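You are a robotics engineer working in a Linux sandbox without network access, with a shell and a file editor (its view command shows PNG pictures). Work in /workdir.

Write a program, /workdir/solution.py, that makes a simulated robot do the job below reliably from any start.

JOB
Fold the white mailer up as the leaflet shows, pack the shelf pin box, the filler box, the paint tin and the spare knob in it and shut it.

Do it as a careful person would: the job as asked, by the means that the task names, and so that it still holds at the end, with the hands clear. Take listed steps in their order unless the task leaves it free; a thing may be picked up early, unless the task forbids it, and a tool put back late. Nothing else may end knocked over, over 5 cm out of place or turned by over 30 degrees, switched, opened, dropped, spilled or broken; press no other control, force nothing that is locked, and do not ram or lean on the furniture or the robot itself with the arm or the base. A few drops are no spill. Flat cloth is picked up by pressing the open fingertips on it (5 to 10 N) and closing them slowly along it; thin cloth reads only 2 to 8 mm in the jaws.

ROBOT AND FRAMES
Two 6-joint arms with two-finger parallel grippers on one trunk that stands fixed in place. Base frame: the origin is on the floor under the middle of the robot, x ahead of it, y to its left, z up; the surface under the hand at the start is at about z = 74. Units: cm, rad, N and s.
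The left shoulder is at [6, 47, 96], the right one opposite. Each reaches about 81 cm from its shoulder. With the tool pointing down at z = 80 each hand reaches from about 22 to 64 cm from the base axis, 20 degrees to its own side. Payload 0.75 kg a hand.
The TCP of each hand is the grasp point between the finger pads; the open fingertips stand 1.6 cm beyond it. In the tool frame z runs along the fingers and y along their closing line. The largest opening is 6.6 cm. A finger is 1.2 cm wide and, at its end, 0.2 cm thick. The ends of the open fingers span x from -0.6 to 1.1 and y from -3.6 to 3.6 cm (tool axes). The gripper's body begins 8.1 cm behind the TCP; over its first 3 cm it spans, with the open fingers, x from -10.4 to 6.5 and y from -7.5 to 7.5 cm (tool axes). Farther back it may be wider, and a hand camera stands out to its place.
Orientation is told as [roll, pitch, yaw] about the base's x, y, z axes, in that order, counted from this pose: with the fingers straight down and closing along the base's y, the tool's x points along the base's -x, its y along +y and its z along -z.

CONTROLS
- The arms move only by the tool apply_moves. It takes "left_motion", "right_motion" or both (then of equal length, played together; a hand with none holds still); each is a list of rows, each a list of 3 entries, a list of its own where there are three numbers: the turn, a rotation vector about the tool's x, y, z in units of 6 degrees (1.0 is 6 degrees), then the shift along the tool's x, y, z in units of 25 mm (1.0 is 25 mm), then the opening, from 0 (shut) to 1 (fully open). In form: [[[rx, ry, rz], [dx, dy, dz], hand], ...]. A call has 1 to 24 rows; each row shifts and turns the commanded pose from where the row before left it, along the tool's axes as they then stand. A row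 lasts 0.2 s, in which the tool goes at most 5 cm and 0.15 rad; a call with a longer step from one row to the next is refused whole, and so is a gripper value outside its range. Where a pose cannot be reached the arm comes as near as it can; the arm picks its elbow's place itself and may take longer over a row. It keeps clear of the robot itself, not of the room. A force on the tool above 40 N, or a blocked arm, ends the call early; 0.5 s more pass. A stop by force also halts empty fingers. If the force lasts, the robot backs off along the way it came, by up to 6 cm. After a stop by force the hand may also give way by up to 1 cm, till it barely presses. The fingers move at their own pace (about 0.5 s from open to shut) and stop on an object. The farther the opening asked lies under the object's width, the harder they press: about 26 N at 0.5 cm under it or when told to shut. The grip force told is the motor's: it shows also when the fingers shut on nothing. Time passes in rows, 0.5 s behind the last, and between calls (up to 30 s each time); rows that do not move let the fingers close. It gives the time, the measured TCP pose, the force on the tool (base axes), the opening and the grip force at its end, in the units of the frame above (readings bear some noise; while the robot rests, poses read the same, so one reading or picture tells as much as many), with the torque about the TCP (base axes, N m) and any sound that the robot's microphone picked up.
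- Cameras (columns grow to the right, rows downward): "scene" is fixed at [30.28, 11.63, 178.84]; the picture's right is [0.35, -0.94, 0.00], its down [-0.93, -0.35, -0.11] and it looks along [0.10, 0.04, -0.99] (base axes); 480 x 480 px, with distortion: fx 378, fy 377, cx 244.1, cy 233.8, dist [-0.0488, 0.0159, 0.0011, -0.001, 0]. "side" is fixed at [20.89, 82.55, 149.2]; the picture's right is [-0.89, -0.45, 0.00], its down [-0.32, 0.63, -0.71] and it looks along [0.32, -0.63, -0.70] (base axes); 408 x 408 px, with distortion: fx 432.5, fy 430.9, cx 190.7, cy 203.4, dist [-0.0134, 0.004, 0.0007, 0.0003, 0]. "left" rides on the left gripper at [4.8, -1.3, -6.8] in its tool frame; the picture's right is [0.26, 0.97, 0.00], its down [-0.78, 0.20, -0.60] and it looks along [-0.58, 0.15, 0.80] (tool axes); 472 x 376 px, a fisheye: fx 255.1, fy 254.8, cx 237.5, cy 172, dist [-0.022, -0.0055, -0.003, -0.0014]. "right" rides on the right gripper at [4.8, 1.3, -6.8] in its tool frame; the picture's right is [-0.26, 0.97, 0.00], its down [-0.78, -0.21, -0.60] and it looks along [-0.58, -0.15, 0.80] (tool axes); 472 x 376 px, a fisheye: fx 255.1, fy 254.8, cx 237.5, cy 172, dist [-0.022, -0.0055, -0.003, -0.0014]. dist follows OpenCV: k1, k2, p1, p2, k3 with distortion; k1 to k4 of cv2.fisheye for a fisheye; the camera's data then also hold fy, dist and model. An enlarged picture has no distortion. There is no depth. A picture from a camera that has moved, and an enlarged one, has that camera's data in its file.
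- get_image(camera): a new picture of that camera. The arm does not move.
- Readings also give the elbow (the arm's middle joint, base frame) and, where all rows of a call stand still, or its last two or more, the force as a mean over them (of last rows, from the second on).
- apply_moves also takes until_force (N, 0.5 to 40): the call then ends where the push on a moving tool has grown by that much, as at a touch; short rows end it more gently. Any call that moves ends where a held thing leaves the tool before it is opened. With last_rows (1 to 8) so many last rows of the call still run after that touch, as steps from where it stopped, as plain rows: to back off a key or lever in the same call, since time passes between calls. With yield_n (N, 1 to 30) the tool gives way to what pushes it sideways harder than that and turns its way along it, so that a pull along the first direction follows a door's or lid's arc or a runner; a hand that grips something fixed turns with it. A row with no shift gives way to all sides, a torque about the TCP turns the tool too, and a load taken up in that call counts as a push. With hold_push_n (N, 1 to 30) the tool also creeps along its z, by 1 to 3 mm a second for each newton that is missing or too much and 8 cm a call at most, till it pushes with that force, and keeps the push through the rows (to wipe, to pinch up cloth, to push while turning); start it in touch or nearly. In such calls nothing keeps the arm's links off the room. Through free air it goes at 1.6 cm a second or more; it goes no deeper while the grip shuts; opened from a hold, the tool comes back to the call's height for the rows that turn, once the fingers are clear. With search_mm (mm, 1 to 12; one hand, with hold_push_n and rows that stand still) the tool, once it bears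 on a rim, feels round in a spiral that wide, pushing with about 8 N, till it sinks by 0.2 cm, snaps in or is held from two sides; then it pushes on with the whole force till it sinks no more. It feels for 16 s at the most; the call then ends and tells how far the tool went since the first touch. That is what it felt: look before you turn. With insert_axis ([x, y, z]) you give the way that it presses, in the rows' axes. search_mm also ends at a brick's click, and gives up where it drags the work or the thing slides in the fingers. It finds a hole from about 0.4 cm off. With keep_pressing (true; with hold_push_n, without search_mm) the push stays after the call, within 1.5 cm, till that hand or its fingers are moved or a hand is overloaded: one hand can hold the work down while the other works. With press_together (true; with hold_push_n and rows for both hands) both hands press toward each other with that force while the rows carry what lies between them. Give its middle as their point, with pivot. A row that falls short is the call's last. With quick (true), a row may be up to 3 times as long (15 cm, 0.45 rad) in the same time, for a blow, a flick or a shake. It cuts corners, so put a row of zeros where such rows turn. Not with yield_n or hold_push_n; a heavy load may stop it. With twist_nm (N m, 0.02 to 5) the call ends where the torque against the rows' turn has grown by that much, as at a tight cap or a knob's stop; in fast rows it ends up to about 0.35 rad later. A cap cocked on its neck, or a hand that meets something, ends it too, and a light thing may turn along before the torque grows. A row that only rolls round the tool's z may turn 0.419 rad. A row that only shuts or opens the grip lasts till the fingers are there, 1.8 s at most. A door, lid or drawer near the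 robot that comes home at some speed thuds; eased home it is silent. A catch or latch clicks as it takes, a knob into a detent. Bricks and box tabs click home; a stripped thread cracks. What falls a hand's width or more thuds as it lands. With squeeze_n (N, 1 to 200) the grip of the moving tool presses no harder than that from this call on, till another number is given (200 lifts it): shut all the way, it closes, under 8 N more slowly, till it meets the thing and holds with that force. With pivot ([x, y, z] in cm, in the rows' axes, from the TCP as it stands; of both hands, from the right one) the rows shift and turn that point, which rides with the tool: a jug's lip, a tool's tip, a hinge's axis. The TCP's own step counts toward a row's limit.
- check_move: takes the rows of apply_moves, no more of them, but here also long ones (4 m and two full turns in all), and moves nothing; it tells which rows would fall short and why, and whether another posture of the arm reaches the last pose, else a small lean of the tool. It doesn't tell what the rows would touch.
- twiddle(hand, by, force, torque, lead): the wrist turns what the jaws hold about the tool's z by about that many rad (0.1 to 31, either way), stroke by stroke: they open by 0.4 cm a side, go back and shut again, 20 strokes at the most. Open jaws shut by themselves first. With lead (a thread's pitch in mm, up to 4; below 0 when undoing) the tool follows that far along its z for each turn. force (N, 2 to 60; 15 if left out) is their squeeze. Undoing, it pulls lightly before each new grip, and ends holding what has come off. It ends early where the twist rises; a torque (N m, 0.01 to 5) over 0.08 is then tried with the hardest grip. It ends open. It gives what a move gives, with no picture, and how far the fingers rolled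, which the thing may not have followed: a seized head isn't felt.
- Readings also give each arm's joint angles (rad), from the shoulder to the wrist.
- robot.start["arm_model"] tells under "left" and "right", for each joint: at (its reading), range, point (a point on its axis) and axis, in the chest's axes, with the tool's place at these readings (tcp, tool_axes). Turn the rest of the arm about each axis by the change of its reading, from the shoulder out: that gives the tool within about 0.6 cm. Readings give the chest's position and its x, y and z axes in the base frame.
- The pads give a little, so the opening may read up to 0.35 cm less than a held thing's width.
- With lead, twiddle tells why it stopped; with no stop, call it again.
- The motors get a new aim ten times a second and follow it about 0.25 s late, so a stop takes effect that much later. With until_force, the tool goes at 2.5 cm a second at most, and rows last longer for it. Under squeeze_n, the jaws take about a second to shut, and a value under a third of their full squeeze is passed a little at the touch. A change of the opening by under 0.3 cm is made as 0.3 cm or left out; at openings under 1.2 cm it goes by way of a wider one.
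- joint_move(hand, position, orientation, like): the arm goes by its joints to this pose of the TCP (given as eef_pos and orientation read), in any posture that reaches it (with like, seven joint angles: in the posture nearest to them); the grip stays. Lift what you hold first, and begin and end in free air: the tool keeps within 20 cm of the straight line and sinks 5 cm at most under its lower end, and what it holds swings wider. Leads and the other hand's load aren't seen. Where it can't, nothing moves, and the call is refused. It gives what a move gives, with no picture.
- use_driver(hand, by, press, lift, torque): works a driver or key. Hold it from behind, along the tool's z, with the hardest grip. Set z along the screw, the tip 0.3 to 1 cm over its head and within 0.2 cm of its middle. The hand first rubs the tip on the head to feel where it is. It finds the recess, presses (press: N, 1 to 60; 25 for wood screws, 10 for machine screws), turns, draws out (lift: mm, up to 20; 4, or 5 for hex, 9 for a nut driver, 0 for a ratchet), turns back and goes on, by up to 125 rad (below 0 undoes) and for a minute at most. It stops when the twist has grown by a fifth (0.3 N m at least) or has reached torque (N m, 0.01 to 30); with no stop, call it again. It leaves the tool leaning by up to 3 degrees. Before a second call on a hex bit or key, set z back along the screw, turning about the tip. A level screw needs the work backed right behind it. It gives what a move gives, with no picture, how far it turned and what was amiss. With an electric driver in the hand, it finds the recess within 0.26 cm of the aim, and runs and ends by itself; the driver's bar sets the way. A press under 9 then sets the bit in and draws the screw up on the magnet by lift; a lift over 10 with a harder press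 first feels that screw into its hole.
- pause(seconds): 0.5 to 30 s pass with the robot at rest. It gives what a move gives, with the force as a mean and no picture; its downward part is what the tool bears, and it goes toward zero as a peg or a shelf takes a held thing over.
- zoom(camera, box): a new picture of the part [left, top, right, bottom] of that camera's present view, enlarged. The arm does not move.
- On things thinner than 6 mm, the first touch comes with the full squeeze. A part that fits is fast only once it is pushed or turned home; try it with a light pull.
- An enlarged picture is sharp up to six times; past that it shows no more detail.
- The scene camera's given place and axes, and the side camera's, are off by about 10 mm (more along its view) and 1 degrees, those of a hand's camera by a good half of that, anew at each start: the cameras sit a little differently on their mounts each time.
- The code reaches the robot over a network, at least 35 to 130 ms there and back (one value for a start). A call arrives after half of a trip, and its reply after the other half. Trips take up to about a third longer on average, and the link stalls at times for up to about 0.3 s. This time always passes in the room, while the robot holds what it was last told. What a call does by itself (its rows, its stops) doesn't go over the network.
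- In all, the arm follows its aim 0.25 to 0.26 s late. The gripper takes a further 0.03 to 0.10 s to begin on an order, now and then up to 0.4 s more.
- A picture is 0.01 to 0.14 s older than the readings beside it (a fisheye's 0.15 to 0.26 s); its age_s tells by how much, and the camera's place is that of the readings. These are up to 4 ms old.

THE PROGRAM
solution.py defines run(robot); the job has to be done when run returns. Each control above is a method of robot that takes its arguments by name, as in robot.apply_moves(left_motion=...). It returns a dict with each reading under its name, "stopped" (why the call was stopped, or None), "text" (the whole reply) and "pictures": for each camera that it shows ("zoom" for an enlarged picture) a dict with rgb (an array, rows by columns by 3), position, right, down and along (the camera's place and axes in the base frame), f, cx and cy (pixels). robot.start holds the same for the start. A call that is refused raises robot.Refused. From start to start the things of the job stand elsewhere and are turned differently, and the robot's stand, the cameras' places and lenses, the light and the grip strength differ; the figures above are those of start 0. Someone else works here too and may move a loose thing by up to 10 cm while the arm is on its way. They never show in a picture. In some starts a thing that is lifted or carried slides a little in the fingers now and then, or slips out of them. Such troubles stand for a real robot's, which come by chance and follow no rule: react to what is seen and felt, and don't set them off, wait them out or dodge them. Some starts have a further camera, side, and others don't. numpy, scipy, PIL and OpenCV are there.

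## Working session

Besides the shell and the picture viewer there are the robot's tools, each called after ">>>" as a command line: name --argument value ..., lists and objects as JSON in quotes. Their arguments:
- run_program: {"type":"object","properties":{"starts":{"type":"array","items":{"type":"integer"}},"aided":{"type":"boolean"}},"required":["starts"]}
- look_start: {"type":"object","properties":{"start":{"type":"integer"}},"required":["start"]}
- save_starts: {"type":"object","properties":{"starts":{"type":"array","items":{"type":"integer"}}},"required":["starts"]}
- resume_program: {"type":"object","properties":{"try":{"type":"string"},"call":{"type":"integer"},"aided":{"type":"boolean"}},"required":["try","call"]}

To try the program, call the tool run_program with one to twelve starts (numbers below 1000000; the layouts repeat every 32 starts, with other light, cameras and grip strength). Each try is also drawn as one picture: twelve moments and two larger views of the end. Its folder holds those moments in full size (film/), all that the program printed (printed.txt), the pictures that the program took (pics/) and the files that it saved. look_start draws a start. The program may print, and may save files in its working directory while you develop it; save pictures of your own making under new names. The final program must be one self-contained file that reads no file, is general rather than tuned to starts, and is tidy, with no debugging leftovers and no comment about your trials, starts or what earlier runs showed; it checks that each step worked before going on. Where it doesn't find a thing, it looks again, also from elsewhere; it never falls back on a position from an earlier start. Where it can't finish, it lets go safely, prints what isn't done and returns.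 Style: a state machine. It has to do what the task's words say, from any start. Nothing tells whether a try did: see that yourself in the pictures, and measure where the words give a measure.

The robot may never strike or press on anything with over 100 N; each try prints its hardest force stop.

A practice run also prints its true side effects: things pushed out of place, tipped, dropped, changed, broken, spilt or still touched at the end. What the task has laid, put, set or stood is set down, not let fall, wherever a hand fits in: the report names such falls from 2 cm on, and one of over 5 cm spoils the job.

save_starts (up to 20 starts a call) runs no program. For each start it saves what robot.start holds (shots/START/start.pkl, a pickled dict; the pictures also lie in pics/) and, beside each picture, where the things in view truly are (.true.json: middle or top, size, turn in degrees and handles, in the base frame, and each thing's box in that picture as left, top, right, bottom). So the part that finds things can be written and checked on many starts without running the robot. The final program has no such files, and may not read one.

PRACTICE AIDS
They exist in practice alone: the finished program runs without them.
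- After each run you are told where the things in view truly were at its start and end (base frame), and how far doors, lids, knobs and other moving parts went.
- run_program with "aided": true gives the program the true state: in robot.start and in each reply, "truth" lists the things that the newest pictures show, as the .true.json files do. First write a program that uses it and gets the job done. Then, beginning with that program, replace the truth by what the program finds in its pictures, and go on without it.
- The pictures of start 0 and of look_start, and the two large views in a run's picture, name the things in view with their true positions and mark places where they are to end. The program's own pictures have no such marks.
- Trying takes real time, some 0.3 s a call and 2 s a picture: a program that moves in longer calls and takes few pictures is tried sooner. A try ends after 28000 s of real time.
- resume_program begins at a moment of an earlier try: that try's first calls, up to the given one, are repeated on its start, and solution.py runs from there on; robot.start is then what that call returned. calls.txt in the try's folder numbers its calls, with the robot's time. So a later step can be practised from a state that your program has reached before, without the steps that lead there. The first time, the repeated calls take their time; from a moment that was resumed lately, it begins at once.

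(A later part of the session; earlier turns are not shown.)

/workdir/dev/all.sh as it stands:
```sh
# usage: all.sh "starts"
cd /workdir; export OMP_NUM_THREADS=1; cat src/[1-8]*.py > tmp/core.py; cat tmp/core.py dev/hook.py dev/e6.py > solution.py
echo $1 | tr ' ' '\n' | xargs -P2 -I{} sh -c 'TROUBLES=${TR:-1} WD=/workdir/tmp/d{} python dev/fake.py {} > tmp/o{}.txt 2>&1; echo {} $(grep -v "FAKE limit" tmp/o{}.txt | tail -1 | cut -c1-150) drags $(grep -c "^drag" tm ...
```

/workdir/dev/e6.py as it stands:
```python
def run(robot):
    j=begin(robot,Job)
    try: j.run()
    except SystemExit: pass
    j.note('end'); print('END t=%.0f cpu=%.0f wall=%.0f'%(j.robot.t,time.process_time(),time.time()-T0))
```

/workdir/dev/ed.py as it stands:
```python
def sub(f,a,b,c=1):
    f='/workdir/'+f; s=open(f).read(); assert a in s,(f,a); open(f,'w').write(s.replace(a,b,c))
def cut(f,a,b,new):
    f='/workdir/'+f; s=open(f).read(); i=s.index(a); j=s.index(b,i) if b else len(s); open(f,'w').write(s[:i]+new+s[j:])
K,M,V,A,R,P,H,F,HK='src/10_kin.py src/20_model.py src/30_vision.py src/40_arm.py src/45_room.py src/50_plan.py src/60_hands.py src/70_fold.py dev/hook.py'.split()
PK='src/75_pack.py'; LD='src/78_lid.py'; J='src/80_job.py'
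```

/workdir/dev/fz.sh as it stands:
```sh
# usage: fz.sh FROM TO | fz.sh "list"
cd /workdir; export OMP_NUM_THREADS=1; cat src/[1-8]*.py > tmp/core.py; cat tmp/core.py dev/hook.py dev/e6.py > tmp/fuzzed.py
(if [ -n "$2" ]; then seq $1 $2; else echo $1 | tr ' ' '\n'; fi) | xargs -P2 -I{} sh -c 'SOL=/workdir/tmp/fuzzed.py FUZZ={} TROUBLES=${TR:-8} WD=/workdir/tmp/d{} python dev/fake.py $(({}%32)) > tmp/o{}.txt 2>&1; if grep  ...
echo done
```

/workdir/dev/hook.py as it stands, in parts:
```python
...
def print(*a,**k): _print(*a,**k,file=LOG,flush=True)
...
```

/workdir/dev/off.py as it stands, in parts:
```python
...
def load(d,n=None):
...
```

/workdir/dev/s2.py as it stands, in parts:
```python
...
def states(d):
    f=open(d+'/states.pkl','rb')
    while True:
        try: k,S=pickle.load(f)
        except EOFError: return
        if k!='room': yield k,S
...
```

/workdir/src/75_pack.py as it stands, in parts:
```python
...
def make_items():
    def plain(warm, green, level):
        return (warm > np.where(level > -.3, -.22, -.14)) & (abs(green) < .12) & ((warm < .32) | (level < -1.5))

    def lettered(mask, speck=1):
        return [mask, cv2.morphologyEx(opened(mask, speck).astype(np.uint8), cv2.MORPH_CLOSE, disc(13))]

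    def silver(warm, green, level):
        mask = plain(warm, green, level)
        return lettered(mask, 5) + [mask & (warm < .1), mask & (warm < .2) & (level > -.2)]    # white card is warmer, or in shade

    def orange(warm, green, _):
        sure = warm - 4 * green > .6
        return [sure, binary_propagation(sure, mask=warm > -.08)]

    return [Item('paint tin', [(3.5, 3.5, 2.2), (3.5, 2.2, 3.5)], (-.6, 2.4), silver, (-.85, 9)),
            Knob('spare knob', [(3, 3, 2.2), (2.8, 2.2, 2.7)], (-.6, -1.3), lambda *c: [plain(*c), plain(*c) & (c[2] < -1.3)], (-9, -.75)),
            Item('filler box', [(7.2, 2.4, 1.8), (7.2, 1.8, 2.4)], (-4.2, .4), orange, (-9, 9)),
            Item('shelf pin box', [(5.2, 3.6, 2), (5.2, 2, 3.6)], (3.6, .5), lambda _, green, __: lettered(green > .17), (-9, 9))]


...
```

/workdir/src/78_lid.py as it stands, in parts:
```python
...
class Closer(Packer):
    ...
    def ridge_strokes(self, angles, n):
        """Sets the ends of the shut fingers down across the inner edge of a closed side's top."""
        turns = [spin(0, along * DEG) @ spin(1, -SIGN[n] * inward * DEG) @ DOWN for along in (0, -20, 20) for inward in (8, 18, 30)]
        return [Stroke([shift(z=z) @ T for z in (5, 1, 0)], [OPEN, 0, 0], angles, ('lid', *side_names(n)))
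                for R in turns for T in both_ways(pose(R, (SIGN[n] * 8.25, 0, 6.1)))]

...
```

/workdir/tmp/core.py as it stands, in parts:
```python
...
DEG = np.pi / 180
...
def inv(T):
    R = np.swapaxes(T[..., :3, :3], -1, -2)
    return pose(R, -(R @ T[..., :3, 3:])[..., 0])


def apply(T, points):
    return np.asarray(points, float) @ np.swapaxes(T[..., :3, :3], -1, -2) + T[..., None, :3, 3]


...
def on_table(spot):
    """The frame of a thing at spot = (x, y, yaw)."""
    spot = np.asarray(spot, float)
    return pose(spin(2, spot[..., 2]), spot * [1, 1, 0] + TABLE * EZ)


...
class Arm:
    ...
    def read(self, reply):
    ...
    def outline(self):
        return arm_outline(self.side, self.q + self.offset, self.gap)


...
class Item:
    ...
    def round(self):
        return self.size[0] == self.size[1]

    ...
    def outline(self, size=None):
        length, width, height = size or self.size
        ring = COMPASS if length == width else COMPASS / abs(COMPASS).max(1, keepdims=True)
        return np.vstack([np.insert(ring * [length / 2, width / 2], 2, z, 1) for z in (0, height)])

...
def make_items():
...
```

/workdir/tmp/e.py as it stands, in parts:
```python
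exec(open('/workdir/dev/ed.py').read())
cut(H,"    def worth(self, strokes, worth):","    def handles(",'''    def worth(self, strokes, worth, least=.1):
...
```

```bash
cd /workdir && cat > dev/it3.py <<'E'
import pickle,sys,numpy as np
exec(open('/workdir/tmp/core.py').read())
for d in sys.argv[1:]:
    f=open('/workdir/runs/%s/states.pkl'%d,'rb'); last={}; print(d)
    while True:
        try: k,v=pickle.load(f)
        except EOFError: break
        if k=='room': continue
        T=v['truth']; M=T['white mailer']; F=on_table([*M['centre'][:2],M['yaw']*DEG]); out=''
        for n in('paint tin','spare knob','filler box','shelf pin box'):
            if n in T and T[n]!=last.get(n+'raw'):
                last[n+'raw']=T[n]
                p=apply(inv(F),[T[n]['centre']])[0]
                if abs(p[0])<9 and abs(p[1])<6 and (n not in last or abs(p-last[n]).max()>.45): last[n]=p; out+=' %s %s t%s'%(n.split()[-2],p.round(1),T[n].get('tilt'))
        if out: print('  ',k,v['j']['state'],'tilt',M['tilt'],out)
E
python dev/it3.py 090_start113; awk '/STATE pack_things/{f=1} /STATE shut_lid/{f=0} f' runs/090_start113/log.txt | grep -E "STATE|drag|TEXT|put|taken|tilt" | cut -c1-100
```

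```text
090_start113
   445 pack_things tilt 0  paint [-0.3 -2.3 11. ] t1
   449 pack_things tilt 0  paint [-1.1  2.1  1.4] t0
   483 pack_things tilt 0  spare [-0.9 -1.3  1.4] t0
   522 pack_things tilt 0  filler [-3.6 -4.6 11.3] t0
   527 pack_things tilt 0  paint [-0.5  2.2  1.4] t0 filler [-4.9  0.8  1.2] t0
   561 pack_things tilt 0  pin [ 4.5 -4.7 11.6] t0
   566 pack_things tilt 0  paint [-0.3  2.7  2. ] t88 pin [3.8 0.4 1.3] t0
   621 fold_wings tilt 0  paint [0.1 3.2 2. ] t88
   697 fold_tuck tilt 0  spare [-0.4 -1.4  1.4] t0
   748 press_sides tilt 0  paint [-1.2  2.3  2. ] t88
STATE pack_things t=743 n=413 cpu=47 wall=836
STATE pack_things t=750 n=417 cpu=48 wall=842
  taken@424 gap 3.35 Fz 1 TRUE [40.0, 9.2, 74.1] 70 
  put@431 gap 4.15 Fz 2 TRUE [40.0, 9.2, 74.1] 70 
STATE pack_things t=776 n=432 cpu=50 wall=865
  taken@440 gap 3.38 Fz 3 TRUE [40.0, 9.2, 74.1] 70 
  put@449 gap 4.17 Fz 4 TRUE [40.0, 9.2, 74.1] 70 
STATE pack_things t=806 n=450 cpu=51 wall=891
  taken@458 gap 2.92 Fz 4 TRUE [40.0, 9.2, 74.1] 70 
  put@464 gap 3.73 Fz 3 TRUE [40.0, 9.2, 74.1] 70 
STATE pack_things t=829 n=465 cpu=53 wall=911
  taken@474 gap 2.90 Fz 4 TRUE [40.0, 9.2, 74.1] 70 
  put@483 gap 3.70 Fz 3 TRUE [40.0, 9.2, 74.1] 70 
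STATE pack_things t=861 n=484 cpu=54 wall=937
drag by front to [40. 20. 70.]
STATE pack_things t=878 n=494 cpu=56 wall=954
  taken@502 gap 2.33 Fz 2 TRUE [40.1, 19.9, 74.1] 69 
  put@508 gap 3.12 Fz 3 TRUE [40.1, 19.9, 74.1] 69 
STATE pack_things t=902 n=509 cpu=57 wall=975
  taken@517 gap 2.45 Fz 3 TRUE [40.1, 19.9, 74.1] 69 
  put@527 gap 3.20 Fz 1 TRUE [40.1, 19.7, 74.1] 68 
STATE pack_things t=931 n=528 cpu=58 wall=1002
  taken@537 gap 3.52 Fz 2 TRUE [40.1, 19.7, 74.1] 68 
  put@545 gap 4.30 Fz 1 TRUE [40.1, 19.7, 74.1] 68 
STATE pack_things t=960 n=546 cpu=59 wall=1027
  taken@556 gap 3.65 Fz 2 TRUE [40.1, 19.7, 74.1] 68 
  put@566 gap 4.25 Fz 6 TRUE [39.8, 19.3, 74.1] 68 
STATE pack_things t=997 n=567 cpu=61 wall=1062
STATE fold_wings t=997 n=567 cpu=61 wall=1062
STATE fold_wings t=1040 n=596 cpu=63 wall=1133
STATE fold_wings t=1066 n=607 cpu=65 wall=1190
drag by front to [ 38.  12. -90.]
STATE fold_wings t=1144 n=656 cpu=71 wall=1312
STATE fold_wings t=1170 n=667 cpu=73 wall=1356
STATE fold_tuck t=1170 n=667 cpu=73 wall=1356
drag by front to [ 48.  14. -50.]
  peak@690 gap 0.20 Fz 10 TRUE [48.4, 14.7, 74.5] -49 tilt 4 T=104 wL=94 wR=92
STATE fold_tuck t=1240 n=706 cpu=80 wall=1449
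```

```bash
cd /workdir && cat > dev/it4.py <<'E'
import pickle,sys,glob,numpy as np
exec(open('/workdir/tmp/core.py').read()); np.set_printoptions(precision=2,suppress=True,linewidth=200)
I=make_items(); A={i.name:[] for i in I}
for d in sorted(glob.glob('/workdir/runs/090_*')+glob.glob('/workdir/runs/067_*')+sum([glob.glob('/workdir/runs/%s_*'%a) for a in sys.argv[1:]],[])):
    if sys.argv[1:] and d.split('/')[-1][:3] not in sys.argv: continue
    f=open(d+'/states.pkl','rb'); last={}; first={}; raw={}
    while True:
        try: k,v=pickle.load(f)
        except EOFError: break
        if k=='room': continue
        T=v['truth']; M=T['white mailer']; F=on_table([*M['centre'][:2],M['yaw']*DEG])
        for i in I:
            n=i.name
            if n in T and T[n]!=raw.get(n) and not M['tilt']:
                raw[n]=T[n]; G=inv(F)@on_table([*T[n]['centre'][:2],T[n]['yaw']*DEG]); p=apply(inv(F),[T[n]['centre']])[0]
                if abs(p[0])<9 and abs(p[1])<6 and p[2]<3:
                    o=apply(G,i.outline()); last[n]=np.r_[p[:2],abs(o[:,0]).max(),o[:,1].min(),T[n].get('tilt')]; first.setdefault(n,last[n])
    for n in last: A[n].append(np.r_[first[n][:2],last[n]])
for i in I:
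    a=np.array(A[i.name]); print(i.name,i.slot[:2,3],len(a)); [print('  ',f.__name__,f(a,0)) for f in(np.mean,np.std,np.min,np.max)]
E
python dev/it4.py
```

```text
paint tin [-0.6  2.4] 24
   mean [-0.66  2.46 -0.77  2.77  2.51  1.02  3.67]
   std [ 0.28  0.27  0.28  0.35  0.27  0.35 17.58]
   min [-1.07  2.06 -1.25  1.97  2.09  0.23  0.  ]
   max [-0.1   3.22 -0.34  3.47  2.98  1.72 88.  ]
spare knob [-0.6 -1.3] 24
   mean [-0.87 -1.18 -0.88 -1.36  2.42 -2.85  4.92]
   std [ 0.2   0.3   0.48  0.57  0.39  0.57 23.58]
   min [-1.29 -1.96 -1.56 -2.76  1.59 -4.26  0.  ]
   max [ -0.45  -0.5    0.52  -0.35   3.05  -1.84 118.  ]
filler box [-4.2  0.4] 24
   mean [-4.32  0.63 -4.5   0.55  5.79 -3.08  0.  ]
   std [0.29 0.26 0.36 0.42 0.37 0.42 0.  ]
   min [-4.87  0.17 -5.41 -0.55  5.26 -4.19  0.  ]
   max [-3.87  1.07 -4.    1.51  6.74 -2.13  0.  ]
shelf pin box [3.6 0.5] 24
   mean [ 3.54  0.76  3.68  0.66  5.54 -1.99  0.67]
   std [0.3  0.4  0.34 0.43 0.35 0.43 3.2 ]
   min [ 2.94  0.06  2.98 -0.07  4.78 -2.7   0.  ]
   max [ 4.01  1.44  4.45  1.4   6.3  -1.2  16.  ]
```

```bash
cd /workdir && python - <<'E'
exec(open('/workdir/dev/ed.py').read())
sub(PK,"(-.6, 2.4)","(-.5, 2.5)"); sub(PK,"(-.6, -1.3)","(-.4, -1.5)"); sub(PK,"(-4.2, .4)","(-4.2, .1)"); sub(PK,"(3.6, .5)","(3.8, -.2)")
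E
grep -h -B1 TOPS runs/090*/log.txt | grep -v '^--' | paste - - | sed -E 's/TRUE \[[^]]*\] [-0-9]+//; s/L=.*TOPS//' | cut -c1-140; grep -n "def find" -A34 src/75_pack.py | head -60
```

```text
  ridge@741 gap 3.35 Fz 26   {'top L': 93.9, 'top R': 84.9} [-8.25  0.    6.1 ] [-0.14  0.   -0.99]
  ridge@748 gap 2.71 Fz 20  tilt 2  {'top L': 93.9, 'top R': 95.0} [8.25 0.   6.1 ] [ 0.5   0.   -0.87]
  ridge@765 gap 1.74 Fz 23   {'top L': 93.1, 'top R': 83.1} [-8.25  0.    6.1 ] [-0.14  0.   -0.99]
  ridge@773 gap 0.81 Fz 21   {'top L': 93.1, 'top R': 83.1} [8.25 0.   6.1 ] [ 0.5   0.   -0.87]
  ridge@723 gap 3.53 Fz 26   {'top L': 94.0, 'top R': 94.2} [8.25 0.   6.1 ] [ 0.14  0.   -0.99]
  ridge@731 gap 0.61 Fz 25   {'top L': 94.3, 'top R': 94.2} [-8.25  0.    6.1 ] [-0.5   0.3  -0.81]
  ridge@738 gap 2.45 Fz 27   {'top L': 93.2, 'top R': 81.1} [-8.25  0.    6.1 ] [-0.14  0.   -0.99]
  ridge@747 gap 0.47 Fz 23   {'top L': 93.2, 'top R': 81.1} [8.25 0.   6.1 ] [ 0.5  -0.3  -0.81]
  ridge@699 gap 3.20 Fz 25   {'top L': 93.2, 'top R': 93.6} [8.25 0.   6.1 ] [ 0.14  0.   -0.99]
  ridge@706 gap 2.52 Fz 20  tilt 1  {'top L': 94.9, 'top R': 93.6} [-8.25  0.    6.1 ] [-0.14  0.   -0.99]
  ridge@674 gap 3.50 Fz 22   {'top L': 93.4, 'top R': 93.8} [8.25 0.   6.1 ] [ 0.14  0.   -0.99]
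  ridge@682 gap 0.00 Fz 22   {'top L': 94.9, 'top R': 93.8} [-8.25  0.    6.1 ] [-0.5  -0.3  -0.81]
  ridge@671 gap 3.19 Fz 26   {'top L': 93.9, 'top R': 92.9} [8.25 0.   6.1 ] [ 0.14  0.   -0.99]
  ridge@679 gap 0.00 Fz 25  tilt 1  {'top L': 95.1, 'top R': 92.9} [-8.25  0.    6.1 ] [-0.5   0.3  -0.81]
  ridge@706 gap 2.86 Fz 29   {'top L': 94.1, 'top R': 94.3} [8.25 0.   6.1 ] [ 0.14  0.   -0.99]
  ridge@713 gap 2.99 Fz 22  tilt 1  {'top L': 95.0, 'top R': 94.3} [-8.25  0.    6.1 ] [-0.31  0.   -0.95]
  ridge@701 gap 2.82 Fz 25   {'top L': 94.2, 'top R': 93.2} [8.25 0.   6.1 ] [ 0.14  0.   -0.99]
  ridge@709 gap 0.00 Fz 19   {'top L': 94.1, 'top R': 93.2} [-8.25  0.    6.1 ] [-0.5   0.3  -0.81]
  ridge@755 gap 3.27 Fz 29   {'top L': 93.8, 'top R': 94.2} [8.25 0.   6.1 ] [ 0.14  0.   -0.99]
  ridge@763 gap 0.00 Fz 25   {'top L': 95.0, 'top R': 94.2} [-8.25  0.    6.1 ] [-0.5   0.3  -0.81]
  ridge@681 gap 3.85 Fz 26   {'top L': 94.0, 'top R': 93.2} [8.25 0.   6.1 ] [ 0.14  0.   -0.99]
  ridge@688 gap 3.52 Fz 23   {'top L': 94.1, 'top R': 93.2} [-8.25  0.    6.1 ] [-0.31  0.   -0.95]
73:    def find(self, picture, camera, clear, tint, near, room):
74-        """Fits the thing's silhouette to each such patch on the table and takes the best and nearest fit, if it is good."""
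75-        table, fits = project(picture, camera, GRID).reshape(-1, 2), []
76-        for blob in self.blobs(tint, clear):
77-            start = GRID.reshape(-1, 3)[np.linalg.norm(table - blob.mean(0), axis=1).argmin()]
78-            extent, scale = (blob @ COMPASS.T).max(0), np.linalg.norm(start - camera[:3, 3]) / picture['f']
79-            away, area = np.linalg.norm(start[:2] - near[:2]), len(blob) * scale ** 2 / (self.sizes[0][0] * self.sizes[0][1])
80-            if away > 28 or start[0] < room.front - 2 or not .3 < area < 2.2:
81-                continue
82-            start = start + TRAY_FLOOR * under_tray(room.tray, [start])[0] * EZ
83-            for size, yaw in itertools.product(self.sizes, (0, .8, 1.6, 2.4)):
84-                def frame(z):
85-                    return pose(spin(2, yaw + z[3]), start + z[:3])
86-
87-                def misfit(z):
88-                    pixels = project(picture, camera, apply(frame(z), self.outline(size)))
89-                    return np.r_[((pixels @ COMPASS.T).max(0) + z[4] - extent) * scale, 1.5 * z[2], .3 * z[4]]
90-                fit = least_squares(misfit, np.zeros(5), max_nfev=15)
91-                odd = .12 * (size != self.sizes[0]) + .006 * away + .05 * self.misses(start)
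92-                fits.append((np.sqrt(fit.cost / 12) + odd, size, frame(fit.x)))
93-        error, size, frame = min(fits, key=lambda fit: fit[0], default=(np.inf, None, None))
94-        if error < .35:
95-            self.size, self.frame, self.last, self.error = size, frame, frame[:3, 3], error
96-        return error < .35
97-
98-
99-class Knob(Item):
100-    """Stands on its wide head, with its narrow foot up."""
101-
102-    def outline(self, size=None):
103-        points = super().outline(size)
104-        if (size or self.size) == self.sizes[0]:
105-            points = np.where(points[:, 2:] > 0, points * [.57, .57, 1], points + .55 * EZ)
106-        return points
107-
```

```bash
cd /workdir && sed -i 's/SIGN\[n\] \* 8.25, 0, 6.1/SIGN[n] * 8.4, 0, 6.1/' src/78_lid.py && sh dev/all.sh "0 1" | tail -4 && timeout 560 sh dev/fz.sh 720 739 | tail -22 | cut -c1-150
```

```text
0 FAKE ok 459 calls 595.5999999999984 drags 8 END t=596 cpu=23 wall=23
1 FAKE ok 477 calls 640.4000000000086 drags 9 END t=640 cpu=24 wall=24
done
```

>>> run_program --starts '[116,121,122,123,124,125,126,127,128,129,130,131]' --aided true

```text
start 116: the program ran to its end; ended at 1351 s after 792 calls; force stops 0; side effects: none; picture: runs/095_start116/film.png
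truly, at the start (base frame, cm): white mailer middle [45.7, 27.2, 74.1], turned -71.0 degrees; shelf pin box middle [40.0, -13.8, 75.4], turned 101.0 degrees; white mailer inside top [46.1, 27.3, 74.3], turned -71.0 degrees; filler box middle [39.8, -6.0, 75.3], turned -176.0 degrees; paint tin middle [49.5, -12.6, 75.5], turned 97.0 degrees; spare knob middle [48.9, -5.1, 75.5], turned 97.0 degrees; shallow blue tray middle [44.2, -9.5, 74.7], turned 97.0 degrees; white mailer front wall middle [37.9, 24.4, 74.1], turned to 0.0 degrees (shut 90.0, open 0.0); white mailer right front ear middle [41.6, 14.2, 74.1], turned to -0.0 degrees (shut 90.0, open 0.0); white mailer left front ear middle [34.4, 34.7, 74.1], turned to -0.0 degrees (shut 90.0, open 0.0); white mailer right outer wall middle [49.6, 16.1, 74.1], turned to -0.0 degrees (shut 90.0, open 0.0); white mailer left outer wall middle [41.9, 38.3, 74.1], turned to -0.0 degrees (shut 90.0, open 0.0); white mailer right wall top middle [50.6, 13.0, 74.1], turned to 0.0 degrees (shut 90.0, open 0.0); white mailer left wall top middle [40.8, 41.3, 74.1], turned to 0.0 degrees (shut 90.0, open 0.0); white mailer back wall middle [53.6, 29.9, 74.1], turned to -0.0 degrees (shut 90.0, open 0.0); white mailer right inner wall middle [51.7, 10.0, 74.1], turned to 0.0 degrees (shut 90.0, open 0.0)
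truly, at the end (base frame, cm): white mailer middle [44.8, 13.4, 74.2], turned 134.0 degrees; shelf pin box middle [42.4, 16.4, 75.3], turned 45.0 degrees; white mailer inside top [44.6, 13.1, 74.3], turned 134.0 degrees; filler box middle [48.0, 10.5, 75.2], turned -136.0 degrees; paint tin middle [43.7, 11.5, 75.4], turned 124.0 degrees; spare knob middle [46.7, 14.0, 75.4], turned 178.0 degrees; white mailer right wall top middle [38.9, 19.5, 79.9], turned to 92.9 degrees (shut 90.0, open 0.0); white mailer right front ear middle [41.1, 21.7, 76.9], turned to 89.5 degrees (shut 90.0, open 0.0); white mailer right outer wall middle [38.7, 19.8, 77.1], turned to 89.5 degrees (shut 90.0, open 0.0); white mailer right lid wing middle [39.5, 18.8, 77.6], turned to 92.7 degrees (shut 90.0, open 0.0); white mailer right inner wall middle [39.2, 19.2, 77.1], turned to 86.4 degrees (shut 90.0, open 0.0); white mailer right back ear middle [36.8, 17.4, 76.9], turned to 89.5 degrees (shut 90.0, open 0.0); white mailer front wall middle [48.7, 17.2, 77.0], turned to 89.2 degrees (shut 90.0, open 0.0); white mailer tuck flap middle [48.5, 17.0, 76.9], turned to 88.2 degrees (shut 90.0, open 0.0); white mailer lid middle [44.8, 13.4, 79.7], turned to 91.3 degrees (shut 90.0, open 0.0); shallow blue tray middle [44.2, -9.5, 74.7], turned 97.0 degrees
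truly, parts that move: white mailer front wall turns from 90 (shut) to 0 (open) degrees: 0 at the start, 0 to 138.1 on the way, 89.2 at the end; white mailer right front ear turns from 90 (shut) to 0 (open) degrees: -0 at the start, -6 to 158.7 on the way, 89.5 at the end; white mailer left front ear turns from 90 (shut) to 0 (open) degrees: -0 at the start, -3.8 to 143.5 on the way, 89.5 at the end; white mailer right outer wall turns from 90 (shut) to 0 (open) degrees: -0 at the start, -0.2 to 90.5 on the way, 89.5 at the end; white mailer left outer wall turns from 90 (shut) to 0 (open) degrees: -0 at the start, -0.5 to 90.5 on the way, 89.6 at the end; white mailer right wall top turns from 90 (shut) to 0 (open) degrees: 0 at the start, -0.1 to 99.2 on the way, 92.9 at the end; white mailer left wall top turns from 90 (shut) to 0 (open) degrees: 0 at the start, -0.2 to 98.5 on the way, 95 at the end; white mailer back wall turns from 90 (shut) to 0 (open) degrees: -0 at the start, -0.3 to 137.7 on the way, 91.2 at the end

start 121: the program ran to its end; ended at 1315 s after 745 calls; force stops 0; side effects: none; picture: runs/095_start121/film.png
truly, at the start (base frame, cm): white mailer middle [49.2, 24.1, 74.1], turned -55.0 degrees; shelf pin box middle [49.9, -17.4, 75.4], turned 166.0 degrees; white mailer inside top [49.5, 24.3, 74.3], turned -55.0 degrees; filler box middle [42.8, -14.3, 75.3], turned -111.0 degrees; paint tin middle [52.9, -8.3, 75.5], turned 162.0 degrees; spare knob middle [45.9, -5.6, 75.5], turned 162.0 degrees; white mailer front wall middle [42.4, 19.3, 74.1], turned to 0.0 degrees (shut 90.0, open 0.0); white mailer left front ear middle [36.3, 28.3, 74.1], turned to -0.0 degrees (shut 90.0, open 0.0); white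 mailer right front ear middle [48.7, 10.5, 74.1], turned to -0.0 degrees (shut 90.0, open 0.0); white mailer left outer wall middle [42.5, 33.7, 74.1], turned to -0.0 degrees (shut 90.0, open 0.0); shallow blue tray middle [47.9, -11.7, 74.7], turned 162.0 degrees; white mailer right outer wall middle [55.9, 14.4, 74.1], turned to -0.0 degrees (shut 90.0, open 0.0); white mailer left wall top middle [40.6, 36.4, 74.1], turned to 0.0 degrees (shut 90.0, open 0.0); white mailer right wall top middle [57.8, 11.8, 74.1], turned to 0.0 degrees (shut 90.0, open 0.0); white mailer left inner wall middle [38.8, 39.0, 74.1], turned to 0.0 degrees (shut 90.0, open 0.0); white mailer right inner wall middle [59.6, 9.2, 74.1], turned to 0.0 degrees (shut 90.0, open 0.0)
truly, at the end (base frame, cm): white mailer middle [45.5, 14.1, 74.2], turned 135.0 degrees; shelf pin box middle [42.8, 17.1, 75.3], turned 48.0 degrees; white mailer inside top [45.3, 13.8, 74.3], turned 135.0 degrees; filler box middle [48.9, 11.0, 75.2], turned -134.0 degrees; paint tin middle [43.8, 12.1, 75.4], turned 55.0 degrees; spare knob middle [47.5, 15.0, 75.4], turned -179.0 degrees; white mailer right wall top middle [39.5, 20.0, 79.9], turned to 94.0 degrees (shut 90.0, open 0.0); white mailer right front ear middle [41.6, 22.2, 76.9], turned to 89.5 degrees (shut 90.0, open 0.0); white mailer right outer wall middle [39.2, 20.3, 77.1], turned to 89.6 degrees (shut 90.0, open 0.0); white mailer right lid wing middle [40.0, 19.5, 77.6], turned to 88.2 degrees (shut 90.0, open 0.0); white mailer right inner wall middle [39.7, 19.8, 77.1], turned to 85.9 degrees (shut 90.0, open 0.0); white mailer right back ear middle [37.4, 17.9, 76.9], turned to 89.5 degrees (shut 90.0, open 0.0); white mailer front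 wall middle [49.4, 17.9, 77.0], turned to 89.2 degrees (shut 90.0, open 0.0); white mailer tuck flap middle [49.1, 17.7, 76.9], turned to 88.3 degrees (shut 90.0, open 0.0); white mailer lid middle [45.5, 14.0, 79.7], turned to 91.3 degrees (shut 90.0, open 0.0); shallow blue tray middle [48.2, -12.1, 74.7], turned 160.0 degrees
truly, parts that move: white mailer front wall turns from 90 (shut) to 0 (open) degrees: 0 at the start, 0 to 139.2 on the way, 89.2 at the end; white mailer left front ear turns from 90 (shut) to 0 (open) degrees: -0 at the start, -6.5 to 150.2 on the way, 89.5 at the end; white mailer right front ear turns from 90 (shut) to 0 (open) degrees: -0 at the start, -8.5 to 156.1 on the way, 89.5 at the end; white mailer left outer wall turns from 90 (shut) to 0 (open) degrees: -0 at the start, -0 to 90.4 on the way, 89.6 at the end; white mailer right outer wall turns from 90 (shut) to 0 (open) degrees: -0 at the start, -0 to 90.5 on the way, 89.6 at the end; white mailer left wall top turns from 90 (shut) to 0 (open) degrees: 0 at the start, -0.7 to 99.3 on the way, 94.9 at the end; white mailer right wall top turns from 90 (shut) to 0 (open) degrees: 0 at the start, 0 to 99.3 on the way, 94 at the end; white mailer left inner wall turns from 90 (shut) to 0 (open) degrees: 0 at the start, -0.4 to 109.4 on the way, 85 at the end

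start 122: the program ran to its end; ended at 1238 s after 694 calls; force stops 0; side effects: none; picture: runs/095_start122/film.png
truly, at the start (base frame, cm): white mailer middle [42.3, 16.3, 74.1], turned -143.0 degrees; shelf pin box middle [38.0, -31.1, 75.4], turned 154.0 degrees; white mailer inside top [42.6, 16.0, 74.3], turned -143.0 degrees; filler box middle [31.7, -26.6, 75.3], turned -123.0 degrees; paint tin middle [42.8, -22.8, 75.5], turned 150.0 degrees; spare knob middle [36.5, -18.7, 75.5], turned 150.0 degrees; white mailer right outer wall middle [33.0, 9.2, 74.1], turned to -0.0 degrees (shut 90.0, open 0.0); white mailer right wall top middle [30.4, 7.3, 74.1], turned to 0.0 degrees (shut 90.0, open 0.0); white mailer right back ear middle [38.6, 3.3, 74.1], turned to 0.0 degrees (shut 90.0, open 0.0); white mailer right inner wall middle [27.8, 5.4, 74.1], turned to 0.0 degrees (shut 90.0, open 0.0); white mailer right front ear middle [28.8, 16.3, 74.1], turned to -0.0 degrees (shut 90.0, open 0.0); white mailer back wall middle [47.3, 9.7, 74.1], turned to -0.0 degrees (shut 90.0, open 0.0); white mailer right lid wing middle [44.4, -2.8, 74.1], turned to 0.0 degrees (shut 90.0, open 0.0); white mailer front wall middle [37.4, 22.9, 74.1], turned to 0.0 degrees (shut 90.0, open 0.0); shallow blue tray middle [37.2, -25.1, 74.7], turned 150.0 degrees; white mailer lid middle [52.2, 3.2, 74.1], turned to -0.0 degrees (shut 90.0, open 0.0)
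truly, at the end (base frame, cm): white mailer middle [45.6, 13.9, 74.2], turned 136.0 degrees; shelf pin box middle [42.5, 16.6, 75.3], turned 45.0 degrees; white mailer inside top [45.3, 13.6, 74.3], turned 136.0 degrees; filler box middle [48.7, 10.8, 75.2], turned 46.0 degrees; paint tin middle [43.9, 11.7, 75.4], turned -104.0 degrees; spare knob middle [47.3, 14.9, 75.4], turned 67.0 degrees; shallow blue tray middle [37.2, -25.0, 74.7], turned 150.0 degrees; white mailer right wall top middle [39.4, 19.8, 79.9], turned to 93.9 degrees (shut 90.0, open 0.0); white mailer right outer wall middle [39.2, 20.0, 77.1], turned to 89.5 degrees (shut 90.0, open 0.0); white mailer right lid wing middle [40.0, 19.2, 77.6], turned to 90.2 degrees (shut 90.0, open 0.0); white mailer right inner wall middle [39.7, 19.6, 77.1], turned to 85.3 degrees (shut 90.0, open 0.0); white mailer front wall middle [49.4, 17.8, 77.0], turned to 89.2 degrees (shut 90.0, open 0.0); white mailer tuck flap middle [49.1, 17.6, 76.9], turned to 88.3 degrees (shut 90.0, open 0.0); white mailer lid middle [45.6, 13.9, 79.7], turned to 91.3 degrees (shut 90.0, open 0.0)
truly, parts that move: white mailer right outer wall turns from 90 (shut) to 0 (open) degrees: -0 at the start, -0.3 to 90.5 on the way, 89.5 at the end; white mailer right wall top turns from 90 (shut) to 0 (open) degrees: 0 at the start, -0.8 to 99.1 on the way, 93.9 at the end; white mailer right back ear turns from 90 (shut) to 0 (open) degrees: 0 at the start, -6 to 157.9 on the way, 89.5 at the end; white mailer right inner wall turns from 90 (shut) to 0 (open) degrees: 0 at the start, -0.3 to 107.6 on the way, 85.3 at the end; white mailer right front ear turns from 90 (shut) to 0 (open) degrees: -0 at the start, -8.2 to 154.2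 on the way, 89.5 at the end; white mailer back wall turns from 90 (shut) to 0 (open) degrees: -0 at the start, -0.3 to 138.4 on the way, 91.2 at the end; white mailer right lid wing turns from 90 (shut) to 0 (open) degrees: 0 at the start, -0.1 to 154.5 on the way, 90.2 at the end; white mailer front wall turns from 90 (shut) to 0 (open) degrees: 0 at the start, -1.2 to 139 on the way, 89.2 at the end

start 123: the program ran to its end; ended at 1360 s after 780 calls; force stops 0; side effects: none; picture: runs/095_start123/film.png
truly, at the start (base frame, cm): white mailer middle [34.2, 44.4, 74.1], turned -111.0 degrees; shelf pin box middle [39.0, 2.6, 75.4], turned -38.0 degrees; white mailer inside top [34.5, 44.2, 74.3], turned -111.0 degrees; filler box middle [44.2, -3.1, 75.3], turned 45.0 degrees; paint tin middle [32.6, -4.5, 75.5], turned -42.0 degrees; spare knob middle [38.0, -9.8, 75.5], turned -42.0 degrees; white mailer back wall middle [41.9, 41.4, 74.1], turned to -0.0 degrees (shut 90.0, open 0.0); white mailer front wall middle [26.4, 47.3, 74.1], turned to 0.0 degrees (shut 90.0, open 0.0); white mailer left outer wall middle [38.3, 55.4, 74.1], turned to -0.0 degrees (shut 90.0, open 0.0); white mailer left back ear middle [45.6, 51.6, 74.1], turned to 0.0 degrees (shut 90.0, open 0.0); white mailer left front ear middle [30.4, 57.4, 74.1], turned to -0.0 degrees (shut 90.0, open 0.0); white mailer left wall top middle [39.5, 58.4, 74.1], turned to 0.0 degrees (shut 90.0, open 0.0); white mailer right outer wall middle [30.0, 33.4, 74.1], turned to -0.0 degrees (shut 90.0, open 0.0); shallow blue tray middle [38.6, -3.4, 74.7], turned -42.0 degrees; white mailer left inner wall middle [40.6, 61.4, 74.1], turned to 0.0 degrees (shut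 90.0, open 0.0); white mailer right back ear middle [38.0, 31.3, 74.1], turned to 0.0 degrees (shut 90.0, open 0.0)
truly, at the end (base frame, cm): white mailer middle [42.0, 20.8, 74.2], turned 149.0 degrees; shelf pin box middle [38.9, 22.8, 75.3], turned -119.0 degrees; white mailer inside top [41.7, 20.5, 74.3], turned 149.0 degrees; filler box middle [45.8, 18.4, 75.2], turned -121.0 degrees; paint tin middle [41.2, 18.4, 75.4], turned -22.0 degrees; spare knob middle [43.9, 21.4, 75.4], turned -98.0 degrees; white mailer right wall top middle [34.7, 25.2, 79.9], turned to 93.2 degrees (shut 90.0, open 0.0); white mailer right front ear middle [36.3, 27.8, 76.9], turned to 89.5 degrees (shut 90.0, open 0.0); white mailer right lid wing middle [35.4, 24.7, 77.6], turned to 93.0 degrees (shut 90.0, open 0.0); white mailer right outer wall middle [34.4, 25.4, 77.1], turned to 89.5 degrees (shut 90.0, open 0.0); white mailer right inner wall middle [35.0, 25.0, 77.1], turned to 86.1 degrees (shut 90.0, open 0.0); white mailer front wall middle [44.8, 25.5, 77.0], turned to 89.3 degrees (shut 90.0, open 0.0); white mailer tuck flap middle [44.6, 25.2, 76.9], turned to 88.2 degrees (shut 90.0, open 0.0); white mailer lid middle [41.9, 20.8, 79.7], turned to 91.3 degrees (shut 90.0, open 0.0); white mailer right back ear middle [33.1, 22.7, 76.9], turned to 89.5 degrees (shut 90.0, open 0.0); white mailer left wall top middle [49.2, 16.4, 79.9], turned to 95.0 degrees (shut 90.0, open 0.0)
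truly, parts that move: white mailer back wall turns from 90 (shut) to 0 (open) degrees: -0 at the start, -0.3 to 138.3 on the way, 91.1 at the end; white mailer front wall turns from 90 (shut) to 0 (open) degrees: 0 at the start, 0 to 140.8 on the way, 89.3 at the end; white mailer left outer wall turns from 90 (shut) to 0 (open) degrees: -0 at the start, -0.1 to 90.4 on the way, 89.6 at the end; white mailer left back ear turns from 90 (shut) to 0 (open) degrees: 0 at the start, -1.4 to 144.8 on the way, 89.5 at the end; white mailer left front ear turns from 90 (shut) to 0 (open) degrees: -0 at the start, -12 to 154.6 on the way, 89.5 at the end; white mailer left wall top turns from 90 (shut) to 0 (open) degrees: 0 at the start, -0.1 to 99.2 on the way, 95 at the end; white mailer right outer wall turns from 90 (shut) to 0 (open) degrees: -0 at the start, -0 to 90.5 on the way, 89.5 at the end; white mailer left inner wall turns from 90 (shut) to 0 (open) degrees: 0 at the start, 0 to 101.1 on the way, 85.4 at the end

start 124: the program ran to its end; ended at 1659 s after 1047 calls; force stops 0; side effects: none; picture: runs/095_start124/film.png
truly, at the start (base frame, cm): white mailer middle [38.7, 35.4, 74.1], turned -70.0 degrees; shelf pin box middle [42.0, 3.0, 75.4], turned -50.0 degrees; white mailer inside top [39.1, 35.5, 74.3], turned -70.0 degrees; filler box middle [45.9, -3.7, 75.3], turned 33.0 degrees; paint tin middle [34.2, -2.6, 75.5], turned -54.0 degrees; spare knob middle [38.3, -8.9, 75.5], turned -54.0 degrees; white mailer front wall middle [30.9, 32.6, 74.1], turned to 0.0 degrees (shut 90.0, open 0.0); white mailer left front ear middle [27.4, 42.9, 74.1], turned to -0.0 degrees (shut 90.0, open 0.0); white mailer right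 front ear middle [34.7, 22.4, 74.1], turned to -0.0 degrees (shut 90.0, open 0.0); white mailer left outer wall middle [34.8, 46.5, 74.1], turned to -0.0 degrees (shut 90.0, open 0.0); white mailer right outer wall middle [42.7, 24.3, 74.1], turned to -0.0 degrees (shut 90.0, open 0.0); white mailer back wall middle [46.5, 38.2, 74.1], turned to -0.0 degrees (shut 90.0, open 0.0); white mailer left wall top middle [33.7, 49.5, 74.1], turned to 0.0 degrees (shut 90.0, open 0.0); white mailer left back ear middle [42.7, 48.4, 74.1], turned to 0.0 degrees (shut 90.0, open 0.0); white mailer right wall top middle [43.7, 21.3, 74.1], turned to 0.0 degrees (shut 90.0, open 0.0); white mailer left inner wall middle [32.6, 52.5, 74.1], turned to 0.0 degrees (shut 90.0, open 0.0)
truly, at the end (base frame, cm): white mailer middle [43.3, 32.5, 74.1], turned -70.0 degrees; shelf pin box middle [42.9, 2.5, 77.0], turned 76.0 degrees; white mailer inside top [43.6, 32.6, 74.3], turned -70.0 degrees; filler box middle [41.9, 36.6, 75.2], turned -160.0 degrees; paint tin middle [45.1, 33.8, 75.4], turned 56.0 degrees; spare knob middle [42.4, 32.0, 75.4], turned 2.0 degrees; white mailer tuck flap middle [48.5, 34.4, 93.0], turned to 0.0 degrees (shut 90.0, open 0.0); white mailer left lid wing middle [45.0, 43.6, 85.3], turned to 0.4 degrees (shut 90.0, open 0.0); white mailer lid middle [48.4, 34.4, 85.2], turned to -1.0 degrees (shut 90.0, open 0.0); white mailer left wall top middle [40.3, 40.5, 80.0], turned to 80.9 degrees (shut 90.0, open 0.0); white mailer left outer wall middle [40.2, 40.8, 77.1], turned to 89.6 degrees (shut 90.0, open 0.0); white mailer left inner wall middle [40.4, 40.1, 77.2], turned to 98.3 degrees (shut 90.0, open 0.0); white mailer left front ear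 middle [37.5, 39.4, 76.9], turned to 89.5 degrees (shut 90.0, open 0.0); white mailer left back ear middle [43.2, 41.5, 76.9], turned to 89.5 degrees (shut 90.0, open 0.0); white mailer front wall middle [38.2, 30.6, 77.0], turned to 89.9 degrees (shut 90.0, open 0.0); white mailer back wall middle [48.3, 34.3, 77.1], turned to 90.1 degrees (shut 90.0, open 0.0)
truly, parts that move: white mailer front wall turns from 90 (shut) to 0 (open) degrees: 0 at the start, 0 to 142 on the way, 89.9 at the end; white mailer left front ear turns from 90 (shut) to 0 (open) degrees: -0 at the start, -15 to 154.7 on the way, 89.5 at the end; white mailer right front ear turns from 90 (shut) to 0 (open) degrees: -0 at the start, -15 to 155.3 on the way, 89.5 at the end; white mailer left outer wall turns from 90 (shut) to 0 (open) degrees: -0 at the start, -0.5 to 90.4 on the way, 89.6 at the end; white mailer right outer wall turns from 90 (shut) to 0 (open) degrees: -0 at the start, -0.6 to 90.5 on the way, 89.5 at the end; white mailer back wall turns from 90 (shut) to 0 (open) degrees: -0 at the start, -0.2 to 138.5 on the way, 90.1 at the end; white mailer left wall top turns from 90 (shut) to 0 (open) degrees: 0 at the start, -0.1 to 99.2 on the way, 80.9 at the end; white mailer left back ear turns from 90 (shut) to 0 (open) degrees: 0 at the start, -5 to 150.9 on the way, 89.5 at the end

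start 125: the program ran to its end; ended at 1325 s after 747 calls; force stops 0; side effects: none; picture: runs/095_start125/film.png
truly, at the start (base frame, cm): white mailer middle [46.4, 25.6, 74.1], turned -66.0 degrees; shelf pin box middle [46.0, -19.1, 75.4], turned 152.0 degrees; white mailer inside top [46.8, 25.8, 74.3], turned -66.0 degrees; filler box middle [39.9, -14.3, 75.3], turned -125.0 degrees; paint tin middle [51.1, -10.9, 75.5], turned 148.0 degrees; spare knob middle [44.9, -6.6, 75.5], turned 148.0 degrees; shallow blue tray middle [45.4, -13.0, 74.7], turned 148.0 degrees; white mailer front wall middle [38.9, 22.2, 74.1], turned to 0.0 degrees (shut 90.0, open 0.0); white mailer left front ear middle [34.5, 32.1, 74.1], turned to -0.0 degrees (shut 90.0, open 0.0); white mailer right front ear middle [43.4, 12.3, 74.1], turned to -0.0 degrees (shut 90.0, open 0.0); white mailer left outer wall middle [41.6, 36.3, 74.1], turned to -0.0 degrees (shut 90.0, open 0.0); white mailer right outer wall middle [51.3, 14.9, 74.1], turned to -0.0 degrees (shut 90.0, open 0.0); white mailer left wall top middle [40.2, 39.2, 74.1], turned to 0.0 degrees (shut 90.0, open 0.0); white mailer right wall top middle [52.6, 11.9, 74.1], turned to 0.0 degrees (shut 90.0, open 0.0); white mailer back wall middle [54.0, 29.0, 74.1], turned to -0.0 degrees (shut 90.0, open 0.0); white mailer left inner wall middle [38.9, 42.1, 74.1], turned to 0.0 degrees (shut 90.0, open 0.0)
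truly, at the end (base frame, cm): white mailer middle [44.9, 13.9, 74.2], turned 136.0 degrees; shelf pin box middle [42.7, 17.1, 75.3], turned -132.0 degrees; white mailer inside top [44.6, 13.6, 74.3], turned 136.0 degrees; filler box middle [48.2, 11.3, 75.2], turned -134.0 degrees; paint tin middle [43.6, 12.2, 75.4], turned -120.0 degrees; spare knob middle [46.9, 14.7, 75.4], turned -180.0 degrees; white mailer right wall top middle [38.7, 19.8, 79.9], turned to 93.7 degrees (shut 90.0, open 0.0); white mailer right outer wall middle [38.5, 20.0, 77.1], turned to 89.6 degrees (shut 90.0, open 0.0); white mailer right lid wing middle [39.3, 19.1, 77.6], turned to 92.1 degrees (shut 90.0, open 0.0); white mailer right inner wall middle [39.0, 19.5, 77.1], turned to 85.5 degrees (shut 90.0, open 0.0); white mailer right back ear middle [36.7, 17.6, 76.9], turned to 89.7 degrees (shut 90.0, open 0.0); white mailer front wall middle [48.7, 17.9, 77.0], turned to 89.2 degrees (shut 90.0, open 0.0); white mailer tuck flap middle [48.5, 17.7, 76.9], turned to 88.3 degrees (shut 90.0, open 0.0); white mailer lid middle [44.9, 13.9, 79.7], turned to 91.3 degrees (shut 90.0, open 0.0); shallow blue tray middle [45.4, -13.0, 74.7], turned 148.0 degrees
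truly, parts that move: white mailer front wall turns from 90 (shut) to 0 (open) degrees: 0 at the start, 0 to 141.4 on the way, 89.2 at the end; white mailer left front ear turns from 90 (shut) to 0 (open) degrees: -0 at the start, -14.2 to 154.1 on the way, 89.5 at the end; white mailer right front ear turns from 90 (shut) to 0 (open) degrees: -0 at the start, -12.9 to 165.3 on the way, 90 at the end; white mailer left outer wall turns from 90 (shut) to 0 (open) degrees: -0 at the start, -0.1 to 90.4 on the way, 89.6 at the end; white mailer right outer wall turns from 90 (shut) to 0 (open) degrees: -0 at the start, -0 to 90.5 on the way, 89.6 at the end; white mailer left wall top turns from 90 (shut) to 0 (open) degrees: 0 at the start, -0.1 to 99.6 on the way, 95 at the end; white mailer right wall top turns from 90 (shut) to 0 (open) degrees: 0 at the start, -0.4 to 98.9 on the way, 93.7 at the end; white mailer back wall turns from 90 (shut) to 0 (open) degrees: -0 at the start, -0.1 to 138.2 on the way, 91.2 at the end

start 126: the program ran to its end; ended at 1220 s after 708 calls; force stops 0; side effects: none; picture: runs/095_start126/film.png
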